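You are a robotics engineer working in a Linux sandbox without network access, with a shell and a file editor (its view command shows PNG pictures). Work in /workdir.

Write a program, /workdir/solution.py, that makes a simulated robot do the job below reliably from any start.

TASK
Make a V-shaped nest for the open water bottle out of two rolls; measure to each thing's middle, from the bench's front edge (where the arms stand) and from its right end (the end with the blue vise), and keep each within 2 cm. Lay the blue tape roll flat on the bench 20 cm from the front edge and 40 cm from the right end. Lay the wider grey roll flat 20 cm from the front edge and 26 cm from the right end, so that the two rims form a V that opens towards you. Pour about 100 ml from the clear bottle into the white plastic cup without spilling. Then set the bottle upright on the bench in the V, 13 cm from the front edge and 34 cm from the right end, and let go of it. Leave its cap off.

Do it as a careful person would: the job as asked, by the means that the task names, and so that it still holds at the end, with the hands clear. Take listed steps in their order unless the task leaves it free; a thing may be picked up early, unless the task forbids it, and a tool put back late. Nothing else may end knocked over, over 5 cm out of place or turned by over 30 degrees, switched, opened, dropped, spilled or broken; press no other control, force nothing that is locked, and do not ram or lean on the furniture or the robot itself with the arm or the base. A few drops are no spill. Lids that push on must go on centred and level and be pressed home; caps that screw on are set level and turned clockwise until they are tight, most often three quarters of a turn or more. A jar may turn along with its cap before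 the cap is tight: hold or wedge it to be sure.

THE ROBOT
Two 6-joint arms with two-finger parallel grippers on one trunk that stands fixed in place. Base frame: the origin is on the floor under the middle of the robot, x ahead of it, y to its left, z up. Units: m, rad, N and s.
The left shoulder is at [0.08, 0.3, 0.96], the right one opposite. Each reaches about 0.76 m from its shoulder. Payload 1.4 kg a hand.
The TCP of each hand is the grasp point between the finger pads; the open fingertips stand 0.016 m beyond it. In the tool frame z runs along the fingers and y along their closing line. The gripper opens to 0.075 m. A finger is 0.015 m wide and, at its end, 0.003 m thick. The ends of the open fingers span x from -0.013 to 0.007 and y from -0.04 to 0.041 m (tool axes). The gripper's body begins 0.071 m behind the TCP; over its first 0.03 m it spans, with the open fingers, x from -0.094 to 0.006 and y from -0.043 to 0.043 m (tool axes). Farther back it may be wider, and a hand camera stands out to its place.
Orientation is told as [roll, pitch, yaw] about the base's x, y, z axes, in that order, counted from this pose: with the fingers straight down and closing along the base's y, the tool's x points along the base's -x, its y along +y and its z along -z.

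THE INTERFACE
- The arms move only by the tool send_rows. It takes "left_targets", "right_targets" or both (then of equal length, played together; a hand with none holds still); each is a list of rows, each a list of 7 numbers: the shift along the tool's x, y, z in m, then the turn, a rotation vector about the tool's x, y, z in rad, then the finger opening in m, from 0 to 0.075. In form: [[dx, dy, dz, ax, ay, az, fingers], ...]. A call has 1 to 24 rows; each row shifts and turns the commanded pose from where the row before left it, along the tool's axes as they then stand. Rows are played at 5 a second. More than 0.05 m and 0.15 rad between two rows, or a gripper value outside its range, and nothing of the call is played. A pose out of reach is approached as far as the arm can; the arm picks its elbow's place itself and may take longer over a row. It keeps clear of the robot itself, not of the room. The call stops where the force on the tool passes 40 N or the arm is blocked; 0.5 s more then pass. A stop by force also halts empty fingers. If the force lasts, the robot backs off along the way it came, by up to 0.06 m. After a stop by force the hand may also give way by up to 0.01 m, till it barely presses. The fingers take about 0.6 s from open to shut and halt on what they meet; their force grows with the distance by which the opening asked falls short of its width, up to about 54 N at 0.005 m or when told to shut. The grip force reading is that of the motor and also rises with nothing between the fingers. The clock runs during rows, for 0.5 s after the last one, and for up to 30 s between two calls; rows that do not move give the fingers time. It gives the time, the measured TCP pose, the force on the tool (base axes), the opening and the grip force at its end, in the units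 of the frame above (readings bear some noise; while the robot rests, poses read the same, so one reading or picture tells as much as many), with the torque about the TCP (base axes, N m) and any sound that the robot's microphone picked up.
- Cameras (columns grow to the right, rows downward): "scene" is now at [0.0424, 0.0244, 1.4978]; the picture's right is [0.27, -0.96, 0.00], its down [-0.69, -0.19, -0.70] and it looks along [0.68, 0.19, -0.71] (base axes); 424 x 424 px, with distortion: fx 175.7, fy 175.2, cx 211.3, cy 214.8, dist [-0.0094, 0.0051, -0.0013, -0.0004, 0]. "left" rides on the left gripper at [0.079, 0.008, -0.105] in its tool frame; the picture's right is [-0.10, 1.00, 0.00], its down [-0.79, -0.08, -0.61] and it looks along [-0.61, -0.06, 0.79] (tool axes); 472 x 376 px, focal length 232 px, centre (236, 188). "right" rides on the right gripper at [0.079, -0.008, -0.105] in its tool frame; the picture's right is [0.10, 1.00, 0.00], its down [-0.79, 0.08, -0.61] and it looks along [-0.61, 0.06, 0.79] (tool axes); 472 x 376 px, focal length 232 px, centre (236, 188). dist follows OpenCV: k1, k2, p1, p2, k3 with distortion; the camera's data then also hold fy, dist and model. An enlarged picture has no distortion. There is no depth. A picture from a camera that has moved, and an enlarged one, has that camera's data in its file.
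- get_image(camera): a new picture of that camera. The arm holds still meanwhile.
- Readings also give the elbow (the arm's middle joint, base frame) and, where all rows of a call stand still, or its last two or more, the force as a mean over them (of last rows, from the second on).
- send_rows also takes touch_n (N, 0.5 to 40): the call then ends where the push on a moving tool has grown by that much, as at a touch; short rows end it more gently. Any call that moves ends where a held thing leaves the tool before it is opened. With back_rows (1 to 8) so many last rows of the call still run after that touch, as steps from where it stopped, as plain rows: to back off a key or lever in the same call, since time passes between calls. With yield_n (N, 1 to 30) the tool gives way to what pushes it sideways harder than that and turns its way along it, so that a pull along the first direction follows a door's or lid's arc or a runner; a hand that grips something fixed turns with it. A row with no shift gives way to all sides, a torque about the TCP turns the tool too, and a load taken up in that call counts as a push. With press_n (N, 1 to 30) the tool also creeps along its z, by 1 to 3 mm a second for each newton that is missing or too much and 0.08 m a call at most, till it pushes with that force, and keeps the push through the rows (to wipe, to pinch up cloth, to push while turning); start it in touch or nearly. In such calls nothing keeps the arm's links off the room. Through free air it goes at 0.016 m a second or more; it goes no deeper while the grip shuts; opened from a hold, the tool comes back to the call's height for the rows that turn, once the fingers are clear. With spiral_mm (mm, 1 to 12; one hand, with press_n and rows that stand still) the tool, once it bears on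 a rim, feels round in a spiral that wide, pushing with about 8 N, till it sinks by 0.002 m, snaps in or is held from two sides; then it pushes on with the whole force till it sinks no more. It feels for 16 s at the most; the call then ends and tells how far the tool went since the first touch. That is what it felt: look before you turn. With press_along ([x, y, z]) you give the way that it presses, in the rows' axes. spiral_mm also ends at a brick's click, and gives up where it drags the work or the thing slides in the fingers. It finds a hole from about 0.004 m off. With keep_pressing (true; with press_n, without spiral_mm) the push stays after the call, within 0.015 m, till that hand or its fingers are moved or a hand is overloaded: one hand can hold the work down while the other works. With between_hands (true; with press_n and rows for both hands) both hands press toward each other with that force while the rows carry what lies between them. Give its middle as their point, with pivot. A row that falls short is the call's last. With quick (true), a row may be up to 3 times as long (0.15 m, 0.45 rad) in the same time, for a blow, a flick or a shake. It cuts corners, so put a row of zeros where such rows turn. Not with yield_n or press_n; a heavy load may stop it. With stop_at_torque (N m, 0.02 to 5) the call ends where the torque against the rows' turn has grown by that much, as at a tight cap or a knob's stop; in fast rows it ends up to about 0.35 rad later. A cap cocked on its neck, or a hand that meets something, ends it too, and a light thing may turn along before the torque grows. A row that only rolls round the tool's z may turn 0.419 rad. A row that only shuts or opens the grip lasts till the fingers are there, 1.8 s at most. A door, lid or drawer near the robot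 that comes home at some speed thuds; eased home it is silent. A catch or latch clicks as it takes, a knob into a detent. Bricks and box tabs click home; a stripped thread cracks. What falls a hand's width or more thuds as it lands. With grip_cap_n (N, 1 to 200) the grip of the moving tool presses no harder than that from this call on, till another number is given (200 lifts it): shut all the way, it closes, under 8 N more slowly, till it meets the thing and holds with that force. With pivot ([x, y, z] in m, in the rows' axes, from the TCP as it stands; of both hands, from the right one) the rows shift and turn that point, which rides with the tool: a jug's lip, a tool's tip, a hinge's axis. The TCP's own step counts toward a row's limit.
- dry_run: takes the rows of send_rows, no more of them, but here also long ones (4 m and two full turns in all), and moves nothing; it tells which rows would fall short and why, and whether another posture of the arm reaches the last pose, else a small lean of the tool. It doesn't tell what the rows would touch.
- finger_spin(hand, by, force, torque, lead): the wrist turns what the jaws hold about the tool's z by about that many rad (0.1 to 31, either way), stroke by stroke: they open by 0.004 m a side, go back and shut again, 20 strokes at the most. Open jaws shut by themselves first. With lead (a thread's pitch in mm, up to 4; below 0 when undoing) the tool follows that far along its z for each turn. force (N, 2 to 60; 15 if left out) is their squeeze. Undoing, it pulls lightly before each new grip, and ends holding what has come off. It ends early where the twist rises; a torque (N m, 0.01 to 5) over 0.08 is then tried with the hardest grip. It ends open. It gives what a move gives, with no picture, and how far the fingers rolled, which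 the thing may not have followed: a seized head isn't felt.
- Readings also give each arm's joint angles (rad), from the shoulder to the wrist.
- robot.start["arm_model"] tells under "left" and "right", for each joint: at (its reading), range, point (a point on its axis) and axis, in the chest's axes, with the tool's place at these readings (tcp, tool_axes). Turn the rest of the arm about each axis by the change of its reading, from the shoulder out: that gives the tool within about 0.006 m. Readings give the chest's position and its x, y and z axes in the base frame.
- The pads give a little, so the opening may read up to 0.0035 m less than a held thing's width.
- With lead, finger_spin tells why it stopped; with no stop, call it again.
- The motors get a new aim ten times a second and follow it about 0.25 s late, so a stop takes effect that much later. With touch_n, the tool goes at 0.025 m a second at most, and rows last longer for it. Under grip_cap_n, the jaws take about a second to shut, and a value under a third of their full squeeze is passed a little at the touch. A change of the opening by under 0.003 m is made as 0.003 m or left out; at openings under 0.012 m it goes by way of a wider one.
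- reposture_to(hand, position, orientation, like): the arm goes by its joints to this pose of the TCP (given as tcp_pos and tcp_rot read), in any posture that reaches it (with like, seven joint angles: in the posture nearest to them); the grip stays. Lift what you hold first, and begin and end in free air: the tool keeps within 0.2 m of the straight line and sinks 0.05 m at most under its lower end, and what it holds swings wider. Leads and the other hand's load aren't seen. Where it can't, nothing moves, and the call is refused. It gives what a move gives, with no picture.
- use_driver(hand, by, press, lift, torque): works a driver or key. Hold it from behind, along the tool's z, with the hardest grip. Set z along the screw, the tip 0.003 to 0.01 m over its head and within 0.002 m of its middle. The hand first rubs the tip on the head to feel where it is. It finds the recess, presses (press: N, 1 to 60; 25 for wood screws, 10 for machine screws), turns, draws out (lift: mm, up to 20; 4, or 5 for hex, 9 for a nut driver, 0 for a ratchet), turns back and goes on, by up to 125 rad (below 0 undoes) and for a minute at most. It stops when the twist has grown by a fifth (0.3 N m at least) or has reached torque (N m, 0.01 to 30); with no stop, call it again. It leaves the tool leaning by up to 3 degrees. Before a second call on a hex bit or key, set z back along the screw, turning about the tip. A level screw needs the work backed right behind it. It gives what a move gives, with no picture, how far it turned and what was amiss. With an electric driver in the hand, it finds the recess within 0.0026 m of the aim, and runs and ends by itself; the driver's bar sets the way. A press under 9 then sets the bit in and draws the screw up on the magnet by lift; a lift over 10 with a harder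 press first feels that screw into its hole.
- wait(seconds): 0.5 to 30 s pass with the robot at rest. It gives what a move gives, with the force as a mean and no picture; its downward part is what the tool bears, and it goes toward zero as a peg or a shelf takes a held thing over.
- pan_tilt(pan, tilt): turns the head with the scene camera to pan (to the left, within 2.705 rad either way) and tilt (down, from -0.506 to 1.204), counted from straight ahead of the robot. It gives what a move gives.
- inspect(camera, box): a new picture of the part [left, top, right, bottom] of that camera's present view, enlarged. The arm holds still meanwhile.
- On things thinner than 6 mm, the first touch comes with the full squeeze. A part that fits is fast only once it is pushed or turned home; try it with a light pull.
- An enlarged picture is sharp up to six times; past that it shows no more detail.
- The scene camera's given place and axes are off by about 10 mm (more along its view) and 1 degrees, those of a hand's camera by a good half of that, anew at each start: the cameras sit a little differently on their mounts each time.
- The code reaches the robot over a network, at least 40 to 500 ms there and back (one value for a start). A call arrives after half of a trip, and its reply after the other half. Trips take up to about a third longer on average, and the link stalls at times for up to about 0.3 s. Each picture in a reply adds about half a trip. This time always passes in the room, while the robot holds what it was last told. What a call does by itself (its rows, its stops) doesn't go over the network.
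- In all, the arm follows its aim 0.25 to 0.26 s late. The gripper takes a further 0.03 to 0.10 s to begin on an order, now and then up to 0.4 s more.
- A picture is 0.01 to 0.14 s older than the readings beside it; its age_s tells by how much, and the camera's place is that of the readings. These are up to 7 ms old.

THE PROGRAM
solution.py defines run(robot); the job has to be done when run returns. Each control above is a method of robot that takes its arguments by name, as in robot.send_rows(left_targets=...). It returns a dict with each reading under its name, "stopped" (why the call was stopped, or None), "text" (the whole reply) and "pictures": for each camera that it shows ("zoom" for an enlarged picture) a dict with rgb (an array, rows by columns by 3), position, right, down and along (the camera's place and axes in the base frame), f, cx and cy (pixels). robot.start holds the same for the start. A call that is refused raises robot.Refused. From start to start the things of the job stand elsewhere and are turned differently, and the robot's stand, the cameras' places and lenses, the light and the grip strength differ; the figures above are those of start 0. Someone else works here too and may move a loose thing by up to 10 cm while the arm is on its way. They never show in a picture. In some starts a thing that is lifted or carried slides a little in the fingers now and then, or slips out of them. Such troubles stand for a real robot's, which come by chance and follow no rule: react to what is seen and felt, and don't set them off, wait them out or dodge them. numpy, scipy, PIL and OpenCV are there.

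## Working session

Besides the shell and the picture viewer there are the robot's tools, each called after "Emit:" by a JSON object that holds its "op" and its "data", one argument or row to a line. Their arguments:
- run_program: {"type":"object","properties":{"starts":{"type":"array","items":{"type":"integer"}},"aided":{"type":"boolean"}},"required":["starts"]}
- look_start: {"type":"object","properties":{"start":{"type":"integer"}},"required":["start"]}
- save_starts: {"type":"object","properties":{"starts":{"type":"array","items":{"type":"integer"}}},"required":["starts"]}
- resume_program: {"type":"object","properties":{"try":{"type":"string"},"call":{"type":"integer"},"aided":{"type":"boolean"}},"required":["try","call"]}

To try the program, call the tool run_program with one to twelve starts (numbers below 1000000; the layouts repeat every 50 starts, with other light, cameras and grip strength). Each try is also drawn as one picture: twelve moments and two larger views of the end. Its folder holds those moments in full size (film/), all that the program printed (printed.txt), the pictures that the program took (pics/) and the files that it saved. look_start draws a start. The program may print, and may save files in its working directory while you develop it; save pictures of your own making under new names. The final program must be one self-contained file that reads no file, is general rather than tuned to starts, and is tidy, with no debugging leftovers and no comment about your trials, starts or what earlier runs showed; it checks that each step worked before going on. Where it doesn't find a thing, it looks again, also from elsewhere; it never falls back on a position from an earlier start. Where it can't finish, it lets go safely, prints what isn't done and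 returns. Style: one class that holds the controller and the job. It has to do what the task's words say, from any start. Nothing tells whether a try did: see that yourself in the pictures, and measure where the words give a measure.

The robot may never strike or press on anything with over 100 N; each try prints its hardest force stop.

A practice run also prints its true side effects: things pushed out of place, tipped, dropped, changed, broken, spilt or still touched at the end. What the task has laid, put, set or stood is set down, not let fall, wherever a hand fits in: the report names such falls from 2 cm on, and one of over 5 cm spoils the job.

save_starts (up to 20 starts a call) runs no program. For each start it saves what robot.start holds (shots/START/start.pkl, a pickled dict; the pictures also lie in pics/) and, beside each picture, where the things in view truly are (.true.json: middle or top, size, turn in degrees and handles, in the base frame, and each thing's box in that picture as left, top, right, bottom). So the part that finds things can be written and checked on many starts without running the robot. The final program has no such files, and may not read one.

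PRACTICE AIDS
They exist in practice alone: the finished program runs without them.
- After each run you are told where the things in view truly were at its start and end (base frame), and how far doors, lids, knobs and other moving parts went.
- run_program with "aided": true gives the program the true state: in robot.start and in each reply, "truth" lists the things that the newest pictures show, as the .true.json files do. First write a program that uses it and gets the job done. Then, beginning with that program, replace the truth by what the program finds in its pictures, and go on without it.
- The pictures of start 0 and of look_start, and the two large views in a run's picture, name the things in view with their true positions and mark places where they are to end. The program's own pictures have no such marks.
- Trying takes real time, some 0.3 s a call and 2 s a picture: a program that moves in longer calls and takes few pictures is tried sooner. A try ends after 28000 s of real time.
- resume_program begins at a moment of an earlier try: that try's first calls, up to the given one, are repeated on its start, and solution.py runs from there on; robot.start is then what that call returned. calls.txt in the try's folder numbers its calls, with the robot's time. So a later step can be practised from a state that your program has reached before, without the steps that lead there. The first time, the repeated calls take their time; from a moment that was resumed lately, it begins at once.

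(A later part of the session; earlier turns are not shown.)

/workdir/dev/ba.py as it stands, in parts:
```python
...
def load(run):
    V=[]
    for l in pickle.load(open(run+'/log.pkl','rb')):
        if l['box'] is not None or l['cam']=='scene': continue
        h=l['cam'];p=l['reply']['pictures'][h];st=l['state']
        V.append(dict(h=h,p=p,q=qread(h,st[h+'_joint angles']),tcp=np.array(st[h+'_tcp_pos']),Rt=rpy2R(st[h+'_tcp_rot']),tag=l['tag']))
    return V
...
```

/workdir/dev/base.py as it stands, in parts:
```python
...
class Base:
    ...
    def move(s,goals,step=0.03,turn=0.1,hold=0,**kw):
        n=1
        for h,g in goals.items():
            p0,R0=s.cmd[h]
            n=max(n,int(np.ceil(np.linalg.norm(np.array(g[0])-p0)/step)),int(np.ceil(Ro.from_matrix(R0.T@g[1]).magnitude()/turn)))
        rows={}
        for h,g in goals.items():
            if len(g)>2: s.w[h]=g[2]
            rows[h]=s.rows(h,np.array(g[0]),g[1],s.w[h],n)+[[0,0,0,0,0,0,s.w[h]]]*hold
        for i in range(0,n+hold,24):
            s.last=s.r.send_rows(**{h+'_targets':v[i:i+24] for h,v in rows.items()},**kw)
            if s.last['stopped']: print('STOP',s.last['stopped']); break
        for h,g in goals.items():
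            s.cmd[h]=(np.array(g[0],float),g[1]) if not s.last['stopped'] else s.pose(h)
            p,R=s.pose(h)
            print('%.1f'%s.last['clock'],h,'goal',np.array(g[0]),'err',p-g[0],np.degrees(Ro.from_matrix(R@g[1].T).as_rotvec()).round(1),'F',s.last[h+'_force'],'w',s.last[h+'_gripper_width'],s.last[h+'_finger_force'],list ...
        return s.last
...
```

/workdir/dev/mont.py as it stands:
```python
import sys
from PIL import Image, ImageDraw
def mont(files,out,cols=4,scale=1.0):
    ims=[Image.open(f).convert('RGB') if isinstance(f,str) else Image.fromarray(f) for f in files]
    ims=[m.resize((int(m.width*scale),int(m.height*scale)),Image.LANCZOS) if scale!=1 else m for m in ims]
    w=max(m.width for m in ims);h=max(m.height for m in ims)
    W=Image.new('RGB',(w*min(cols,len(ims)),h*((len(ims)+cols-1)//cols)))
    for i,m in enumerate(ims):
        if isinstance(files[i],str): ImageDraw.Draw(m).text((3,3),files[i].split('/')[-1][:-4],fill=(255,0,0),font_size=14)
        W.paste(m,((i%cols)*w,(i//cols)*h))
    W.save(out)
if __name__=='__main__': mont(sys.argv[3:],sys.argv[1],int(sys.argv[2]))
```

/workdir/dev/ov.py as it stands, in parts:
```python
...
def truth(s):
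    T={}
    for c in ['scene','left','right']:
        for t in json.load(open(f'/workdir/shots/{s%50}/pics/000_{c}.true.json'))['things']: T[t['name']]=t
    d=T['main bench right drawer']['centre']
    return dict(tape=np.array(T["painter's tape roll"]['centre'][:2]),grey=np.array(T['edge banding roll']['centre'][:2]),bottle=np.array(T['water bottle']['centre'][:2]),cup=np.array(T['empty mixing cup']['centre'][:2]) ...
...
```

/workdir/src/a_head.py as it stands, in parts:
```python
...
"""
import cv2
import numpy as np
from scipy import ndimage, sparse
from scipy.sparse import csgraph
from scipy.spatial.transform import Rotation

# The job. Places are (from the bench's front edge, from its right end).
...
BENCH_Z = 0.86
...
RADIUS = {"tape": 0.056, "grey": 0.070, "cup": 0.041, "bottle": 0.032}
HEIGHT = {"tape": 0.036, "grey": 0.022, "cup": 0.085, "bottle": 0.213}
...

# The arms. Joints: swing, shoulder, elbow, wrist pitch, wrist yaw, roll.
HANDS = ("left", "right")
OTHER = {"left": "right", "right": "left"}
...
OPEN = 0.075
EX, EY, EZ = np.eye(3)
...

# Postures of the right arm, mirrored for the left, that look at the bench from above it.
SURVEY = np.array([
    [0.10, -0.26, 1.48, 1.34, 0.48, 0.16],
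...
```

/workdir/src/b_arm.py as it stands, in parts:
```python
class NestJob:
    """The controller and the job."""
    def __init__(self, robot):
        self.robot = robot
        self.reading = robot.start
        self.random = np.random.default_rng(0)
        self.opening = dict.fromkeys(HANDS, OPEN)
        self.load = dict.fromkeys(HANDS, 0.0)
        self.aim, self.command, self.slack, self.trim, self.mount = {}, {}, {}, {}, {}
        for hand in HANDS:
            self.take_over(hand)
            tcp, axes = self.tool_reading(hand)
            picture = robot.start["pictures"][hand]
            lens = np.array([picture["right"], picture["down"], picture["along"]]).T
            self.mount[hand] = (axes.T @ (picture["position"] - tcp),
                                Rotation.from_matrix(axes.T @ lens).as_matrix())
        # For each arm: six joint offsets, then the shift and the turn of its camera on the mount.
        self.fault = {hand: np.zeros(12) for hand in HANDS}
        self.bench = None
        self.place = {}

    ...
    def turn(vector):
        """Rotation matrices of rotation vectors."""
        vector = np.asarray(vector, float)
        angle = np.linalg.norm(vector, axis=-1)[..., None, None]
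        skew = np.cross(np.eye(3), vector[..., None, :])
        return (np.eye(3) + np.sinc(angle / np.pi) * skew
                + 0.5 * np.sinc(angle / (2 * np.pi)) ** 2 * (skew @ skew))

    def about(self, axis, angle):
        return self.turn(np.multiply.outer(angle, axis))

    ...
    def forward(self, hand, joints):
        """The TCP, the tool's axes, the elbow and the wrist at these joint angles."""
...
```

View /workdir/pics/a.png

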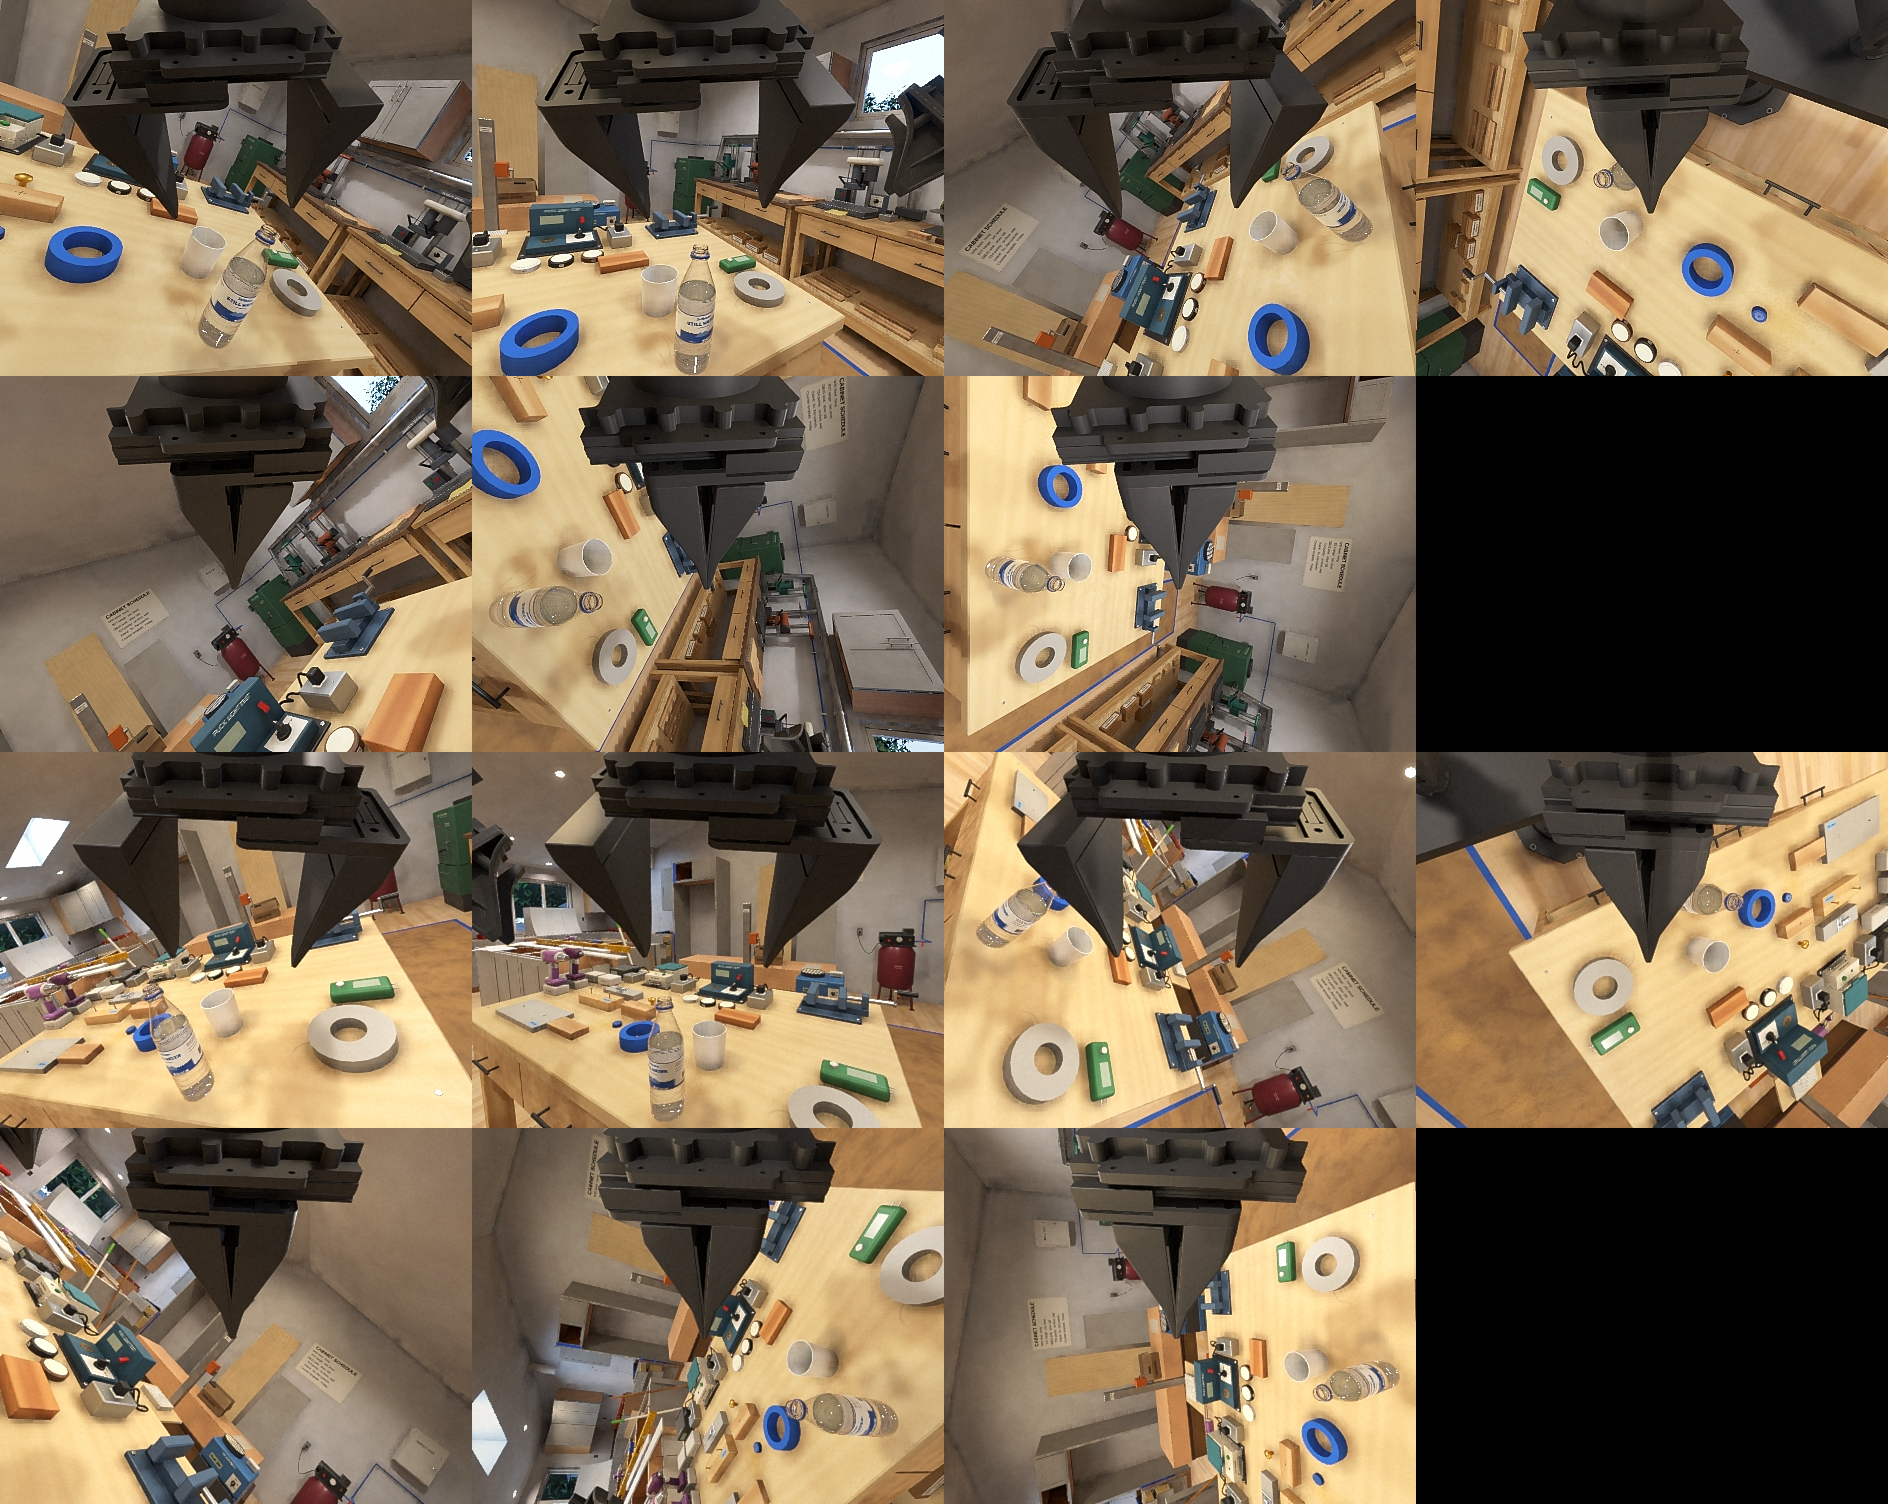

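```bash
cd /workdir; cat > dev/tips.py <<'E'
import pickle,numpy as np,cv2,sys
sys.path.insert(0,'dev'); from mont import mont
out=[];T={'left':[],'right':[]}
for s in [100,101,102,103,104,105,106,108,109,111]:
    log,_=pickle.load(open(f'runs/010_start{s}/log.pkl','rb'))
    for h in T:
        P=[a['pictures'][h]['rgb'] for n,k,a in log if n=='get_image' and k['camera']==h][:3]
        m=np.max([cv2.GaussianBlur(p,(0,0),.7).max(2) for p in P],0)
        out.append(np.dstack([m[120:300,80:400]]*3))
mont(out,'pics/a.png',5)
out=[]
for s in range(12):
    st=pickle.load(open(f'shots/{s}/start.pkl','rb')); out.append(st['pictures']['left']['rgb'][120:300,80:400])
mont(['pics/a.png'],'pics/a.png',1)
E
python3 dev/tips.py
```

```text
(no output)
```

View /workdir/pics/a.png

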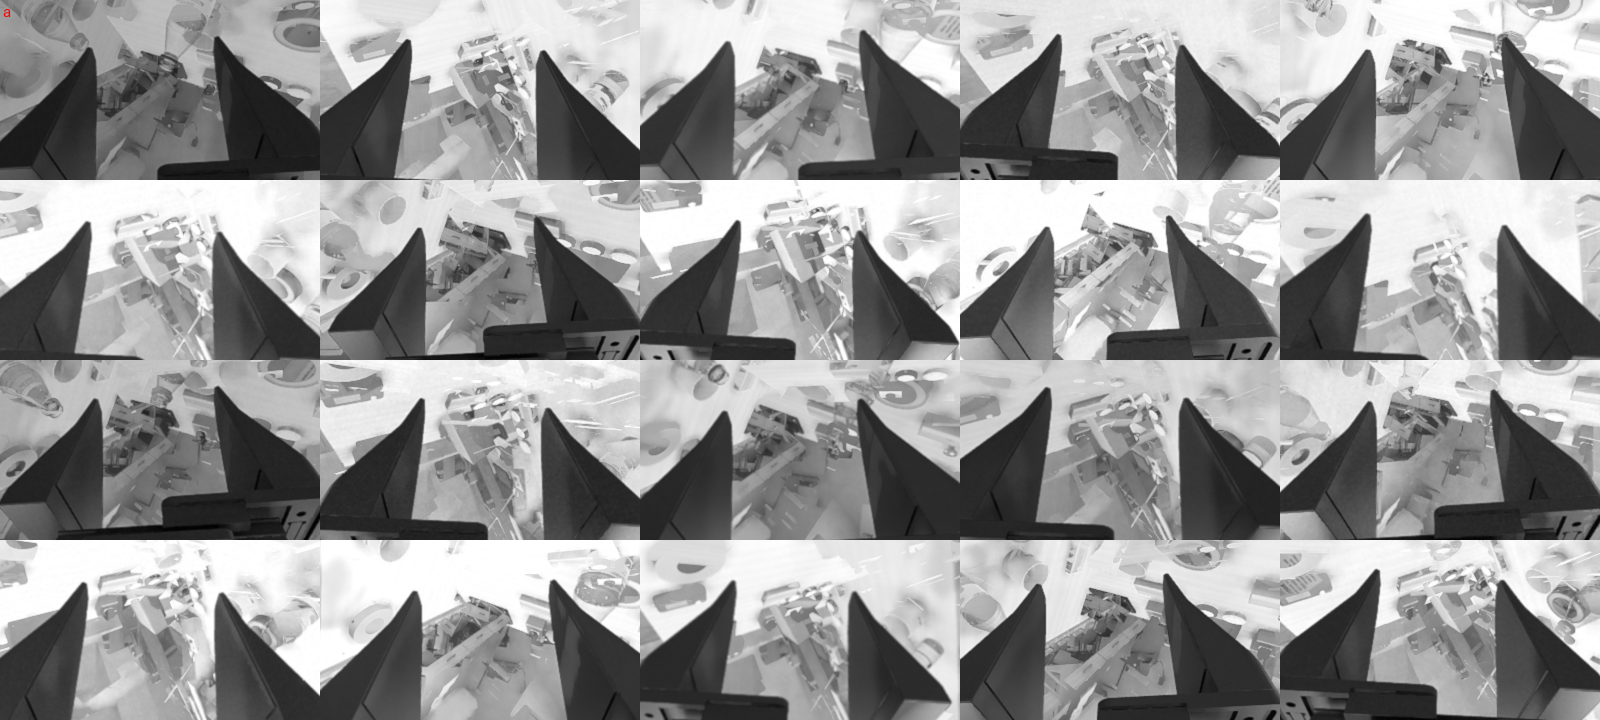

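```bash
cd /workdir; python3 - <<'E'
s=open('src/a_head.py').read()
s=s.replace('''import cv2
import numpy as np
from scipy import ndimage, sparse
''','''from types import SimpleNamespace

import cv2
import numpy as np
from scipy import ndimage, sparse
''')
s=s.replace('''
# The arms.''','''# Circles that show as edges: radius, height, and whether the far half shows too from above.
CIRCLES = {
    "tape": [(0.056, 0.036, True), (0.038, 0.036, True), (0.056, 0.0, False)],
    "grey": [(0.070, 0.022, True), (0.028, 0.022, True), (0.070, 0.0, False)],
    "cup": [(0.041, 0.085, True), (0.039, 0.0, False)],
    "bottle": [(0.032, 0.060, False), (0.032, 0.110, False), (0.031, 0.003, False),
               (0.016, 0.192, False)],
}
# Flanks that show as edges: radius and height at their lower and at their upper end.
FLANKS = {
    "tape": [(0.056, 0.0, 0.056, 0.036)],
    "grey": [(0.070, 0.0, 0.070, 0.022)],
    "cup": [(0.039, 0.0, 0.041, 0.085)],
    "bottle": [(0.032, 0.01, 0.032, 0.06), (0.032, 0.06, 0.032, 0.11), (0.032, 0.11, 0.032, 0.14)],
}

# The arms.''')
s=s.replace('''
# Postures''','''# Balls that fill out the hand, in tool axes: x, y, z, radius. A finger's y counts from its pad.
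FINGER_BALLS = np.array([
    [-0.003, 0.002, 0.009, 0.008], [-0.004, 0.003, -0.003, 0.010], [-0.006, 0.005, -0.018, 0.012],
    [-0.024, 0.004, -0.018, 0.012], [-0.006, 0.008, -0.034, 0.013], [-0.036, 0.006, -0.036, 0.015],
    [-0.006, 0.011, -0.050, 0.014], [-0.052, 0.009, -0.052, 0.016], [-0.005, 0.014, -0.068, 0.015],
    [-0.030, 0.014, -0.068, 0.016], [-0.056, 0.014, -0.070, 0.016], [-0.080, 0.014, -0.074, 0.017]])
PALM_BALLS = np.array(
    [[x, y, -0.089, 0.02] for x in (-0.01, -0.044, -0.078) for y in (-0.03, 0.0, 0.03)]
    + [[-0.044, 0.0, z, 0.04] for z in (-0.13, -0.165, -0.2)])
CAMERA_BALLS = np.array([[0.04, 0.0, -0.11, 0.012], [0.082, 0.0, -0.11, 0.022]])

# Postures''')
open('src/a_head.py','w').write(s)
E
cat > src/c_see.py <<'E'
    # ------------------------------------------------------------------ pictures

    def camera_at(self, hand, joints, fault):
        """The place and the axes (right, down, along) of a hand's camera."""
        tcp, axes = self.forward(hand, joints + fault[:6])[:2]
        shift, lens = self.mount[hand]
        return tcp + axes @ (shift + fault[6:9]), axes @ self.turn(fault[9:]) @ lens

    @staticmethod
    def project(view, points):
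        """The pixels of points; what lies behind the camera falls far outside the picture."""
        local = (points - view.eye) @ view.axes
        return view.centre + view.focal * local[..., :2] / np.maximum(local[..., 2:], 1e-4)

    @staticmethod
    def hand_balls(opening):
        """The balls of the fingers, the palm and the camera, in that order."""
        finger = FINGER_BALLS + [0, opening / 2, 0, 0]
        return np.vstack([finger, finger * [1, -1, 1, 1], PALM_BALLS, CAMERA_BALLS])

    def arm_balls(self, hand, joints, opening):
        """The middles and the radii of balls that fill out the hand and the forearm."""
        tcp, axes, elbow, wrist = self.forward(hand, joints + self.fault[hand][:6])
        balls = self.hand_balls(opening)
        middles = tcp[..., None, :] + balls[:, :3] @ np.swapaxes(axes, -1, -2)
        forearm = np.linspace(wrist, elbow, 6, axis=-2)
        return (np.concatenate([middles, forearm], -2),
                np.concatenate([balls[:, 3], np.full(6, 0.045)]))

    def photograph(self, hand):
        """A picture from a hand, with its camera's pose by the readings."""
        picture = self.robot.get_image(camera=hand)["pictures"][hand]
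        view = self.prepare(picture)
        view.hand, view.joints = hand, self.joints(hand)
        view.arms = {arm: (self.joints(arm), self.reading[arm + "_gripper_width"]) for arm in HANDS}
        view.eye, view.axes = self.camera_at(hand, view.joints, self.fault[hand])
        self.mask_arms(view)
        grey = cv2.cvtColor(picture["rgb"], cv2.COLOR_RGB2GRAY)
        spots, looks = cv2.SIFT_create(contrastThreshold=0.02).detectAndCompute(
            grey, view.free.astype(np.uint8))
        view.spots = np.array([spot.pt for spot in spots]).reshape(-1, 2) - 0.25
        view.looks = np.sqrt(looks / looks.sum(1, keepdims=True)) if spots else np.zeros((0, 128))
        return view

    @staticmethod
    def prepare(picture):
        """A smoothed picture, and the direction of its edges as a doubled angle."""
        image = cv2.GaussianBlur(picture["rgb"].astype(np.float32), (0, 0), 0.7)
        slope = (cv2.Sobel(image, -1, 1, 0) + 1j * cv2.Sobel(image, -1, 0, 1)) / 8
        square = ndimage.gaussian_filter((slope ** 2).sum(2), 1.0)
        power = ndimage.gaussian_filter((np.abs(slope) ** 2).sum(2), 1.0)
        return SimpleNamespace(image=image, grain=square / (power + 25.0), focal=picture["f"],
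                               centre=np.array([picture["cx"], picture["cy"]]))

    def mask_arms(self, view):
        """Mark the pixels that neither arm covers."""
        free = np.ones(view.image.shape[:2], np.uint8)
        for hand, (joints, opening) in view.arms.items():
            middles, radii = self.arm_balls(hand, joints, opening)
            count = 2 * len(FINGER_BALLS) + 9 if hand == view.hand else None
            depths = (middles - view.eye) @ view.axes[:, 2]
            for pixel, depth, radius in list(zip(self.project(view, middles), depths, radii))[:count]:
                if depth > 0.03:
                    cv2.circle(free, tuple(map(int, pixel)), int(view.focal * radius / depth) + 3, 0, -1)
        free[[0, 1, -2, -1]] = free[:, [0, 1, -2, -1]] = 0
        view.free = free > 0

    @staticmethod
    def lookup(table, pixels):
        """The entries of a picture-shaped table at pixels, from its border where they miss it."""
        columns, rows = np.moveaxis(np.rint(pixels), -1, 0)
        return table[np.clip(rows, 0, table.shape[0] - 1).astype(int),
                     np.clip(columns, 0, table.shape[1] - 1).astype(int)]

    def unhidden(self, eye, points, but=()):
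        """Which points none of the known things hides from the eye."""
        seen = np.ones(points.shape[:-1], bool)
        ray = eye - points
        for name, place in self.place.items():
            if name not in but:
                top = np.clip((BENCH_Z + HEIGHT[name] - points[..., 2]) / ray[..., 2], 0, 1)
                top[ray[..., 2] < 0] = 1
                apart = place - points[..., :2]
                share = np.clip((apart * ray[..., :2]).sum(-1) / (ray[..., :2] ** 2).sum(-1), 0, top)
                miss = np.linalg.norm(apart - share[..., None] * ray[..., :2], axis=-1)
                seen &= (top == 0) | (miss > RADIUS[name] + 0.003)
        return seen

    def fingertips(self, views):
        """Where the open fingers end in one hand's pictures, as (tool points, pixels)."""
        bright = np.log(np.max([view.image.max(2) for view in views], axis=0) + 20)
        shift, lens = self.mount[views[0].hand]
        camera = SimpleNamespace(eye=shift, axes=lens, focal=views[0].focal, centre=views[0].centre)
        tips, pixels = [], []
        for side in (1, -1):
            wedge = np.array([[-0.001, 0.0, 0.016], [-0.001, 0.002, 0.016], [0.007, 0.008, -0.015],
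                              [-0.028, 0.0, -0.015]])
            wedge = (wedge + [0, OPEN / 2, 0]) * [1, side, 1]
            corners = self.project(camera, wedge)
            column, row = corners[0].astype(int)
            pattern = np.full((29, 29), 255, np.uint8)
            cv2.fillConvexPoly(pattern, np.int32((corners - [column - 14, row - 8]) * 16), 0, cv2.LINE_AA, 4)
            fit = cv2.matchTemplate(bright[row - 38:row + 51, column - 44:column + 45],
                                    np.float32(pattern), cv2.TM_CCOEFF_NORMED)
            _, best, _, at = cv2.minMaxLoc(cv2.resize(fit, None, fx=5, fy=5, interpolation=cv2.INTER_CUBIC))
            if best > 0.7:
                tips.append(wedge[0])
                pixels.append(corners[0] + (np.array(at) - 2) / 5 - 30)
        return np.reshape(tips, (-1, 3)), np.reshape(pixels, (-1, 2))

    # ------------------------------------------------------------------ outlines

    @staticmethod
    def outline(name, places, eye, count):
        """Points on the edges that a thing shows to the eye, and the edges' directions there."""
        toward = eye[:2] - places
        bearing = np.arctan2(toward[..., 1:], toward[..., :1])
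        distance = np.linalg.norm(toward, axis=-1, keepdims=True)
        parts = []
        for radius, height, whole in CIRCLES[name]:
            whole = whole and eye[2] > BENCH_Z + height + 0.01
            share = np.linspace(-1, 1, count if whole else count // 2, endpoint=False) + 1 / count
            angle = bearing + share * (np.pi if whole else 1.3)
            parts.append(np.broadcast_arrays(angle, radius, height, 0.0, 1.0, 0.0))
        for low_radius, low, high_radius, high in FLANKS[name]:
            share = np.linspace(0.1, 0.9, max(2, int(count * (high - low) / 0.3)))
            radius = low_radius + share * (high_radius - low_radius)
            for side in (1, -1):
                angle = bearing + side * np.arccos(np.minimum(radius / distance, 1))
                parts.append(np.broadcast_arrays(angle, radius, low + share * (high - low),
                                                 (high_radius - low_radius) / (high - low), 0.0, 1.0))
        angle, radius, height, flare, around, up = np.concatenate(parts, axis=-1)
        cos, sin = np.cos(angle), np.sin(angle)
        return (np.stack([places[..., :1] + radius * cos, places[..., 1:] + radius * sin,
                          BENCH_Z + height], -1),
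                np.stack([flare * cos - around * sin, flare * sin + around * cos, up], -1))

    def on_bench(self, measures, bench=None):
        """Base-frame places for distances from the front edge and from the right end."""
        front, end, skew = self.bench if bench is None else bench
        return [front, end] + np.asarray(measures) @ self.about(EZ, skew)[:2, :2].T

    @staticmethod
    def raised(places, height=0.0):
        places = np.asarray(places)
        return np.concatenate([places, np.full(places.shape[:-1] + (1,), BENCH_Z + height)], -1)

    def agreement(self, view, points, directions, but=()):
        """How well the picture's edges run along an outline at each point, and which show."""
        pixels = self.project(view, points)
        along = (self.project(view, points + 1e-4 * directions) - pixels) @ [1, 1j]
        seen = self.lookup(view.free, pixels) & self.unhidden(view.eye, points, but)
        across = -along.conj() / (along + 1e-12)
        return (self.lookup(view.grain, pixels) * across).real * seen, seen

    def search(self, name, views, middle, reach, step, but=()):
        """The place within `reach` of `middle` that best fits a thing's outline, and how well."""
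        offsets = [np.arange(-half, half + step / 2, step) for half in np.broadcast_to(reach, 2)]
        places = middle + np.stack(np.meshgrid(*offsets, indexing="ij"), -1)
        total = weight = 0.0
        for view in views:
            fit, seen = self.agreement(view, *self.outline(name, places, view.eye, 24), (name, *but))
            total = total + fit.mean(-1)
            weight = weight + seen.mean(-1)
        score = total / np.maximum(weight, 0.4 * len(views))
        best = np.unravel_index(score.argmax(), score.shape)
        return places[best], score[best]

    def edge_points(self, view, points, directions, but, reach):
        """For the outline's points that show: the nearest strong edge's pixel and its normal."""
        pixels = self.project(view, points)
        along = self.project(view, points + 1e-4 * directions) - pixels
        normals = along[:, ::-1] * [-1, 1] / (np.linalg.norm(along, axis=1, keepdims=True) + 1e-12)
        offsets = np.arange(-reach - 0.5, reach + 0.6, 0.25)
        probes = pixels[:, None] + offsets[:, None] * normals[:, None]
        profile = cv2.remap(view.image, np.float32(probes), None, cv2.INTER_CUBIC)
        strength = np.linalg.norm(profile[:, 4:] - profile[:, :-4], axis=2)
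        offsets = offsets[2:-2]
        peaks = strength == ndimage.maximum_filter1d(strength, 5, axis=1)
        best = (peaks * np.sqrt(strength) * np.exp(-(offsets / reach) ** 2)).argmax(1)
        inner, each = np.clip(best, 1, len(offsets) - 2), np.arange(len(points))
        before, peak, after = (strength[each, inner + step] for step in (-1, 0, 1))
        fine = offsets[inner] + 0.125 * (after - before) / (2 * peak - before - after + 1e-6)
        good = ((best == inner) & (peak > 6) & self.lookup(view.free, pixels)
                & self.unhidden(view.eye, points, but))
        return good, pixels + fine[:, None] * normals, normals

    def gather_edges(self, views, names, reach):
        """Edges of the bench and the named things: view, owner, point on it, pixel and normal."""
        found = []
        for index, view in enumerate(views):
            for owner, name in enumerate(names):
                points, directions = self.outline(name, self.place[name], view.eye, 48)
                good, pixels, normals = self.edge_points(view, points, directions, (name,), reach)
                points[:, :2] -= self.place[name]
                found.append(np.c_[np.tile([index, owner], (len(good), 1)), points, pixels, normals][good])
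            for axis, length in enumerate((0.5, 0.9)):
                measures = np.outer(np.arange(0.01, length, 0.015), np.eye(2)[axis])
                good, pixels, normals = self.edge_points(
                    view, self.raised(self.on_bench(measures)), np.eye(3)[axis], (), reach)
                found.append(np.c_[np.tile([index, -1], (len(good), 1)), self.raised(measures),
                                   pixels, normals][good])
        found = np.vstack(found)
        return found[:, 0].astype(int), found[:, 1].astype(int), found[:, 2:5], found[:, 5:7], found[:, 7:]

    # ------------------------------------------------------------------ calibration

    @staticmethod
    def pair_up(looks, others):
        """Indices of the spots in two sets that look like each other and like no third."""
        if min(len(looks), len(others)) < 2:
            return np.zeros(0, int), np.zeros(0, int)
        unlike = 1 - looks @ others.T
        best = unlike.argmin(1)
        first, second = np.partition(unlike, 1, axis=1)[:, :2].T
        good = (first < 0.56 * second) & (unlike.argmin(0)[best] == np.arange(len(best)))
        return np.flatnonzero(good), best[good]

    def track(self, views):
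        """Landmarks that three views or more show: for each sighting its view, spot and landmark."""
        starts = np.cumsum([0] + [len(view.spots) for view in views])
        links = [np.zeros((2, 0), int)]
        for i, one in enumerate(views):
            for k, two in enumerate(views[:i]):
                ours, theirs = self.pair_up(one.looks, two.looks)
                if len(ours) >= 15:
                    _, good = cv2.findEssentialMat(one.spots[ours], two.spots[theirs], one.focal,
                                                   tuple(one.centre), cv2.RANSAC, 0.999, 1.0)
                    if good is not None and (good > 0).sum() >= 15:
                        links.append(np.array([starts[i] + ours, starts[k] + theirs])[:, good[:, 0] > 0])
        links = np.hstack(links)
        graph = sparse.coo_matrix((np.ones(links.shape[1]), tuple(links)), (starts[-1],) * 2)
        groups = csgraph.connected_components(graph, directed=False)[1]
        owner = np.repeat(np.arange(len(views)), np.diff(starts))
        sightings = np.bincount(groups)
        distinct = np.bincount(np.unique(np.c_[groups, owner], axis=0)[:, 0])
        keep = np.flatnonzero(((sightings >= 3) & (sightings == distinct))[groups])
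        _, first, landmark = np.unique(groups[keep], return_index=True, return_inverse=True)
        spots = np.vstack([view.spots for view in views])[keep]
        self.looks = np.vstack([view.looks for view in views])[keep], landmark
        guesses = np.array([views[index].eye + views[index].axes
                            @ np.append((spot - views[index].centre) / views[index].focal, 1)
                            for index, spot in zip(owner[keep][first], spots[first])]) - ANCHOR
        self.landmarks = np.c_[guesses[:, 1:], np.ones(len(guesses))] / np.maximum(guesses[:, :1], 0.1)
        return owner[keep], landmark, spots

    @staticmethod
    def rays_to(landmarks, eyes):
        """A landmark is kept as its two slopes and its inverse depth, seen from ANCHOR along x."""
        return np.c_[np.ones(len(landmarks)), landmarks[:, :2]] + landmarks[:, 2:] * (ANCHOR - eyes)

    def adjust(self, views, sightings, names, schedule, tips=None):
        """Fit the cameras' poses and the named things' places to landmarks and edges.

        Each round of the schedule gives the pixels by which landmarks and edges may be off. With
        `tips` this is the survey: the arms' faults, the bench and the landmarks are fitted too.
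        """
        survey = tips is not None
        seen_in, landmark, spots = sightings
        joints = np.array([view.joints for view in views])
        left = np.array([view.hand == "left" for view in views])
        focal, centre = views[0].focal, views[0].centre
        state = np.concatenate([self.fault["left"], self.fault["right"], self.bench,
                                *[self.place[name] for name in names], *[view.play for view in views]])
        spread = np.concatenate([np.tile(FAULT_SPREAD, 2) * survey, np.array([0.1, 0.1, 0.01]) * survey,
                                 np.full(2 * len(names), 0.05), np.full(6 * len(views), PLAY_SPREAD)])
        places = slice(27, 27 + 2 * len(names))
        expected = np.zeros(len(state))
        expected[24:26], expected[places] = state[24:26], state[places]
        free = np.flatnonzero(spread)

        def cameras(state):
            eyes, axes = np.zeros((len(views), 3)), np.zeros((len(views), 3, 3))
            truly = joints + state[places.stop:].reshape(-1, 6)
            for hand, own, fault in zip(HANDS, (left, ~left), (state[:12], state[12:24])):
                eyes[own], axes[own] = self.camera_at(hand, truly[own], fault)
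            return eyes, axes

        def pixels_of(rays, axes):
            local = np.einsum("...i,...ij->...j", rays, axes)
            return centre + focal * local[:, :2] / local[:, 2:]

        def misses(state, landmarks):
            eyes, axes = cameras(state)
            rays = self.rays_to(landmarks[landmark], eyes[seen_in])
            parts = [(pixels_of(rays, axes[seen_in]) - spots).ravel()]
            if edges:
                index, owner, points, pixels, normals = edges
                points = points.copy()
                points[:, :2] += np.append(state[places], [0, 0]).reshape(-1, 2)[owner]
                points[owner < 0, :2] = self.on_bench(points[owner < 0, :2], state[24:27])
                parts.append(((pixels_of(points - eyes[index], axes[index]) - pixels) * normals).sum(1))
            for hand, fault in zip(HANDS, (state[:12], state[12:24])) if survey else ():
                (shift, lens), (points, pixels) = self.mount[hand], tips[hand]
                parts.append((pixels_of(points - shift - fault[6:9], self.turn(fault[9:]) @ lens)
                              - pixels).ravel())
            return np.concatenate(parts)

        count = 2 * len(spots)
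        for spot_slack, edge_reach in schedule:
            edges = edge_reach and self.gather_edges(views, names, edge_reach)
            miss = misses(state, self.landmarks)
            slopes = np.array([misses(state + nudge, self.landmarks) - miss
                               for nudge in 1e-6 * np.eye(len(state))[free]]).T / 1e-6
            weight = np.full(len(miss), 4.0)
            weight[:count] = np.repeat(4 / (spot_slack ** 2 + (miss[:count].reshape(-1, 2) ** 2).sum(1)), 2)
            if edges:
                part = slice(count, count + len(edges[0]))
                weight[part] = 1 / ((0.2 * edge_reach) ** 2 + miss[part] ** 2)
            normal = slopes.T @ (weight[:, None] * slopes) + np.diag(spread[free] ** -2.0)
            pull = slopes.T @ (weight * miss) + (state - expected)[free] / spread[free] ** 2
            if survey:
                own = np.array([(misses(state, self.landmarks + nudge) - miss)[:count]
                                for nudge in 1e-6 * np.eye(3)]).T / 1e-6
                columns = 3 * np.repeat(landmark, 2)[:, None] + np.arange(3)
                own = sparse.csr_matrix((own.ravel(), columns.ravel(), 3 * np.arange(count + 1)))
                weighted = own.T @ sparse.diags(weight[:count])
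                solve = splu((weighted @ own + 0.1 * sparse.identity(own.shape[1])).tocsc()).solve
                coupling, own_pull = weighted @ slopes[:count], weighted @ miss[:count]
                normal -= coupling.T @ solve(coupling)
                pull -= coupling.T @ solve(own_pull)
            step = -np.linalg.solve(normal, pull)
            if survey:
                self.landmarks -= solve(own_pull + coupling @ step).reshape(-1, 3)
            state[free] += step
            self.fault = {"left": state[:12].copy(), "right": state[12:24].copy()}
            self.bench = state[24:27].copy()
            self.place.update(zip(names, state[places].reshape(-1, 2).copy()))
            for view, play, eye, axes in zip(views, state[places.stop:].reshape(-1, 6), *cameras(state)):
                view.play, view.eye, view.axes = play.copy(), eye, axes
        return np.linalg.norm(miss[:count].reshape(-1, 2), axis=1)

E
python3 - <<'E'
s=open('/workdir/src/a_head.py').read()
s=s.replace("from scipy.sparse import csgraph\n","from scipy.sparse import csgraph\nfrom scipy.sparse.linalg import splu\n")
s=s.replace("# Postures","""# How far joint offsets, camera shift and camera turn, and the joints' play in one view, may be off.
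FAULT_SPREAD = np.array([0.04] * 6 + [0.007] * 3 + [0.012] * 3)
PLAY_SPREAD = 0.005
ANCHOR = np.array([-0.4, 0.0, 1.2])

# Postures""")
open('/workdir/src/a_head.py','w').write(s)
s=open('/workdir/src/b_arm.py').read()
s=s.replace("self.bench = None","self.bench = np.zeros(3)")
open('/workdir/src/b_arm.py','w').write(s)
s=open('/workdir/src/c_see.py').read()
s=s.replace("view.hand, view.joints = hand, self.joints(hand)","view.hand, view.joints, view.play = hand, self.joints(hand), np.zeros(6)")
open('/workdir/src/c_see.py','w').write(s)
E
cat > dev/off.py <<'E'
import sys,glob,pickle,time,types; sys.path.insert(0,'/workdir/dev')
import numpy as np, cv2
from ov import truth; from mont import mont
np.set_printoptions(precision=3,suppress=True,linewidth=200)
S=types.ModuleType('S'); exec(compile(''.join(open(f).read() for f in sorted(glob.glob('/workdir/src/*.py'))),'src','exec'),S.__dict__)
class Fake:
    def __init__(s,run): s.log,s.notes=pickle.load(open(run+'/log.pkl','rb')); s.start=s.log[0][2]; s.cur=None
    def get_image(s,camera): return s.cur
def views_of(run,n=None):
    r=Fake(run); j=S.NestJob(r); V=[]
    for name,k,a in r.log[1:]:
        if 'left_tcp_pos' in a: j.reading=a
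        if name=='get_image':
            r.cur=a; V.append(j.photograph(k['camera'])); V[-1].rgb=a['pictures'][k['camera']]['rgb']
            if len(V)==n: break
    return j,V
def overlay(j,v,k=2,names=None,crop=None,mask=True):
    im=cv2.resize(v.rgb,None,fx=k,fy=k,interpolation=cv2.INTER_CUBIC)
    if mask:
        m=cv2.resize(v.free.astype(np.uint8),None,fx=k,fy=k,interpolation=cv2.INTER_NEAREST)==0; im[m,1]=im[m,1]//2+60
    P=[j.outline(n,j.place[n],v.eye,48)[0] for n in (names or j.place)]+[j.raised(j.on_bench(np.outer(np.arange(0,.9,.015),e))) for e in np.eye(2)]
    for u in j.project(v,np.vstack(P)):
        if abs(u).max()<2000: cv2.circle(im,tuple(int(round(x)) for x in (u+.5)*k-.5),1,(255,0,0),-1)
    if crop:
        c=((j.project(v,j.raised(j.place[crop[0]],S.HEIGHT[crop[0]]/2))+.5)*k).astype(int); h=crop[1]; im=np.pad(im,((2*h,2*h),(2*h,2*h),(0,0))); c=np.clip(c,-h,None); im=im[c[1]+h:c[1]+3*h,c[0]+h:c[0]+3*h]
    return np.ascontiguousarray(im[::-1,::-1])
STARTS=[100,101,102,103,104,105,106,108,109,111]
E
cat > dev/t1.py <<'E'
from off import *
for s in STARTS:
    t=time.time(); j,V=views_of(f'runs/010_start{s}'); t1=time.time()
    tips={h:j.fingertips([v for v in V if v.hand==h][:3]) for h in S.HANDS}
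    sg=j.track(V); t2=time.time()
    e=j.adjust(V,sg,(),[(max(.7,20*.55**i),0) for i in range(10)],tips)
    print(s,len(j.landmarks),len(e),np.median(e).round(2),(e<1).mean().round(2),'t',round(t1-t,1),round(t2-t1,1),round(time.time()-t2,1),'play',np.degrees(np.std([v.play for v in V],0)),[len(t[0]) for t in tips.values()])
    for h in S.HANDS: print('   ',np.degrees(j.fault[h][:6]).round(1),(j.fault[h][6:9]*1e3).round(1),np.degrees(j.fault[h][9:]).round(1))
    pickle.dump((j.__dict__|{'robot':None},V,sg,tips),open(f'dev/s{s}.pkl','wb'))
    if s==103:
        T=truth(s); j.bench=np.append(T.pop('corner'),0); j.place=T; mont([overlay(j,v,1) for v in V[:8]+V[10:]],'pics/a.png',4)
E
python3 dev/t1.py
```

```text
100 199 774 0.26 0.91 t 1.3 0.5 1.6 play [0.16  0.184 0.147 0.161 0.157 0.132] [2, 2]
    [-1.2 -0.2  0.5  1.3  1.4 -1.6] [-1.6  0.7 -3. ] [-0.2 -1.3 -0. ]
    [ 0.3 -0.7  2.1  1.1 -0.5  0.6] [-6.5 -0.9  6.9] [-0.4 -0.4 -0.2]
101 250 946 0.26 0.9 t 1.5 1.3 1.5 play [0.132 0.125 0.133 0.177 0.164 0.181] [2, 2]
    [-1.4  0.3  0.1  0.4  1.9 -0.7] [-11.9   0.5   0.7] [ 0.4 -0.2 -0.2]
    [-0.1 -0.4  1.8 -0.4 -0.9  1.9] [-2.6 -2.2 -5.9] [-0.1 -0.6  0.5]
102 231 864 0.26 0.9 t 1.0 0.9 1.2 play [0.177 0.141 0.171 0.187 0.152 0.157] [2, 2]
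    [-1.3  0.6  0.5 -0.3  2.4  0. ] [-7.6  1.6  5.8] [ 0.3 -1.   0.8]
    [ 0.2 -0.4  2.5  0.2 -0.4  0.8] [-4.   1.8  3.3] [-0.2 -0.2  0.3]
103 200 726 0.27 0.89 t 0.9 0.6 1.2 play [0.164 0.133 0.146 0.141 0.17  0.166] [2, 2]
    [-0.6  0.1  0.9 -0.7 -1.   0.1] [  3.2   1.4 -14.4] [ 0.5 -0.3  1.2]
    [ 1.  -0.2  1.6 -2.4 -2.8 -4.3] [ 2.7 -1.5 -4.9] [-0.  -0.7  0.5]
104 239 821 0.24 0.9 t 1.5 1.7 2.1 play [0.084 0.152 0.139 0.156 0.121 0.1  ] [2, 2]
    [-1.6 -1.   0.5 -2.1 -1.8  2.1] [-1.2  4.8 -9.2] [-0.3 -0.4  0.2]
    [-1.8  0.4  0.2  6.6 -0.4  1. ] [-9.6  0.9  5.7] [ 0.1 -0.5  0.4]
105 206 748 0.26 0.91 t 1.4 0.8 1.8 play [0.169 0.125 0.155 0.181 0.16  0.16 ] [2, 2]
    [-2.1 -0.4  1.1 -0.5  2.3 -1.9] [ -3.7   0.9 -11.8] [ 0.  -0.9  0.7]
    [ 0.5 -0.8  2.2  0.5 -1.3 -2.4] [-1.8 -5.9 -1.2] [-0.5 -0.8  0.5]
106 276 1018 0.25 0.91 t 1.5 1.1 2.1 play [0.13  0.122 0.146 0.129 0.135 0.1  ] [2, 2]
    [-0.2  0.1  0.3  0.7  0.7 -4.3] [-7.2 -0.   4.3] [-0.7 -0.3  0. ]
    [ 0.2 -0.1  1.1  0.6  0.8  0.6] [-13.5   0.1   5.2] [-0.5 -0.4  0.5]
108 229 876 0.28 0.89 t 1.3 1.6 2.1 play [0.225 0.167 0.194 0.215 0.211 0.253] [2, 2]
    [-2.3  0.3  0.5 -3.7  4.   1.3] [-1.9  3.4 -8.8] [-0.  -1.5  0.5]
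    [ 0.3 -0.1  1.1 -1.9  0.4 -2.8] [-5.2  1.4 10. ] [-0.7 -0.8  0.3]
109 300 1109 0.26 0.92 t 1.5 1.4 2.0 play [0.102 0.12  0.158 0.167 0.148 0.12 ] [2, 2]
    [ 0.3  0.1  0.9  1.2 -2.2 -0.7] [-7.7 -3.6  6.8] [ 0.6 -0.3  0.1]
    [ 0.4  0.1  0.9  0.5 -0.2  0.7] [ 2.7 -0.2 -6.9] [-0.2  0.  -0.4]
111 166 615 0.28 0.9 t 1.3 0.9 1.8 play [0.148 0.116 0.163 0.164 0.142 0.105] [2, 2]
    [ 0.9 -0.9  1.8  0.5  0.8  2.6] [-4.1  7.2 -4.1] [-0.1 -1.  -0.8]
    [ 1.5 -0.7  0.9 -1.8  0.3  5.2] [-5.5 -1.7 -6. ] [-0.  -0.3  0.1]
```

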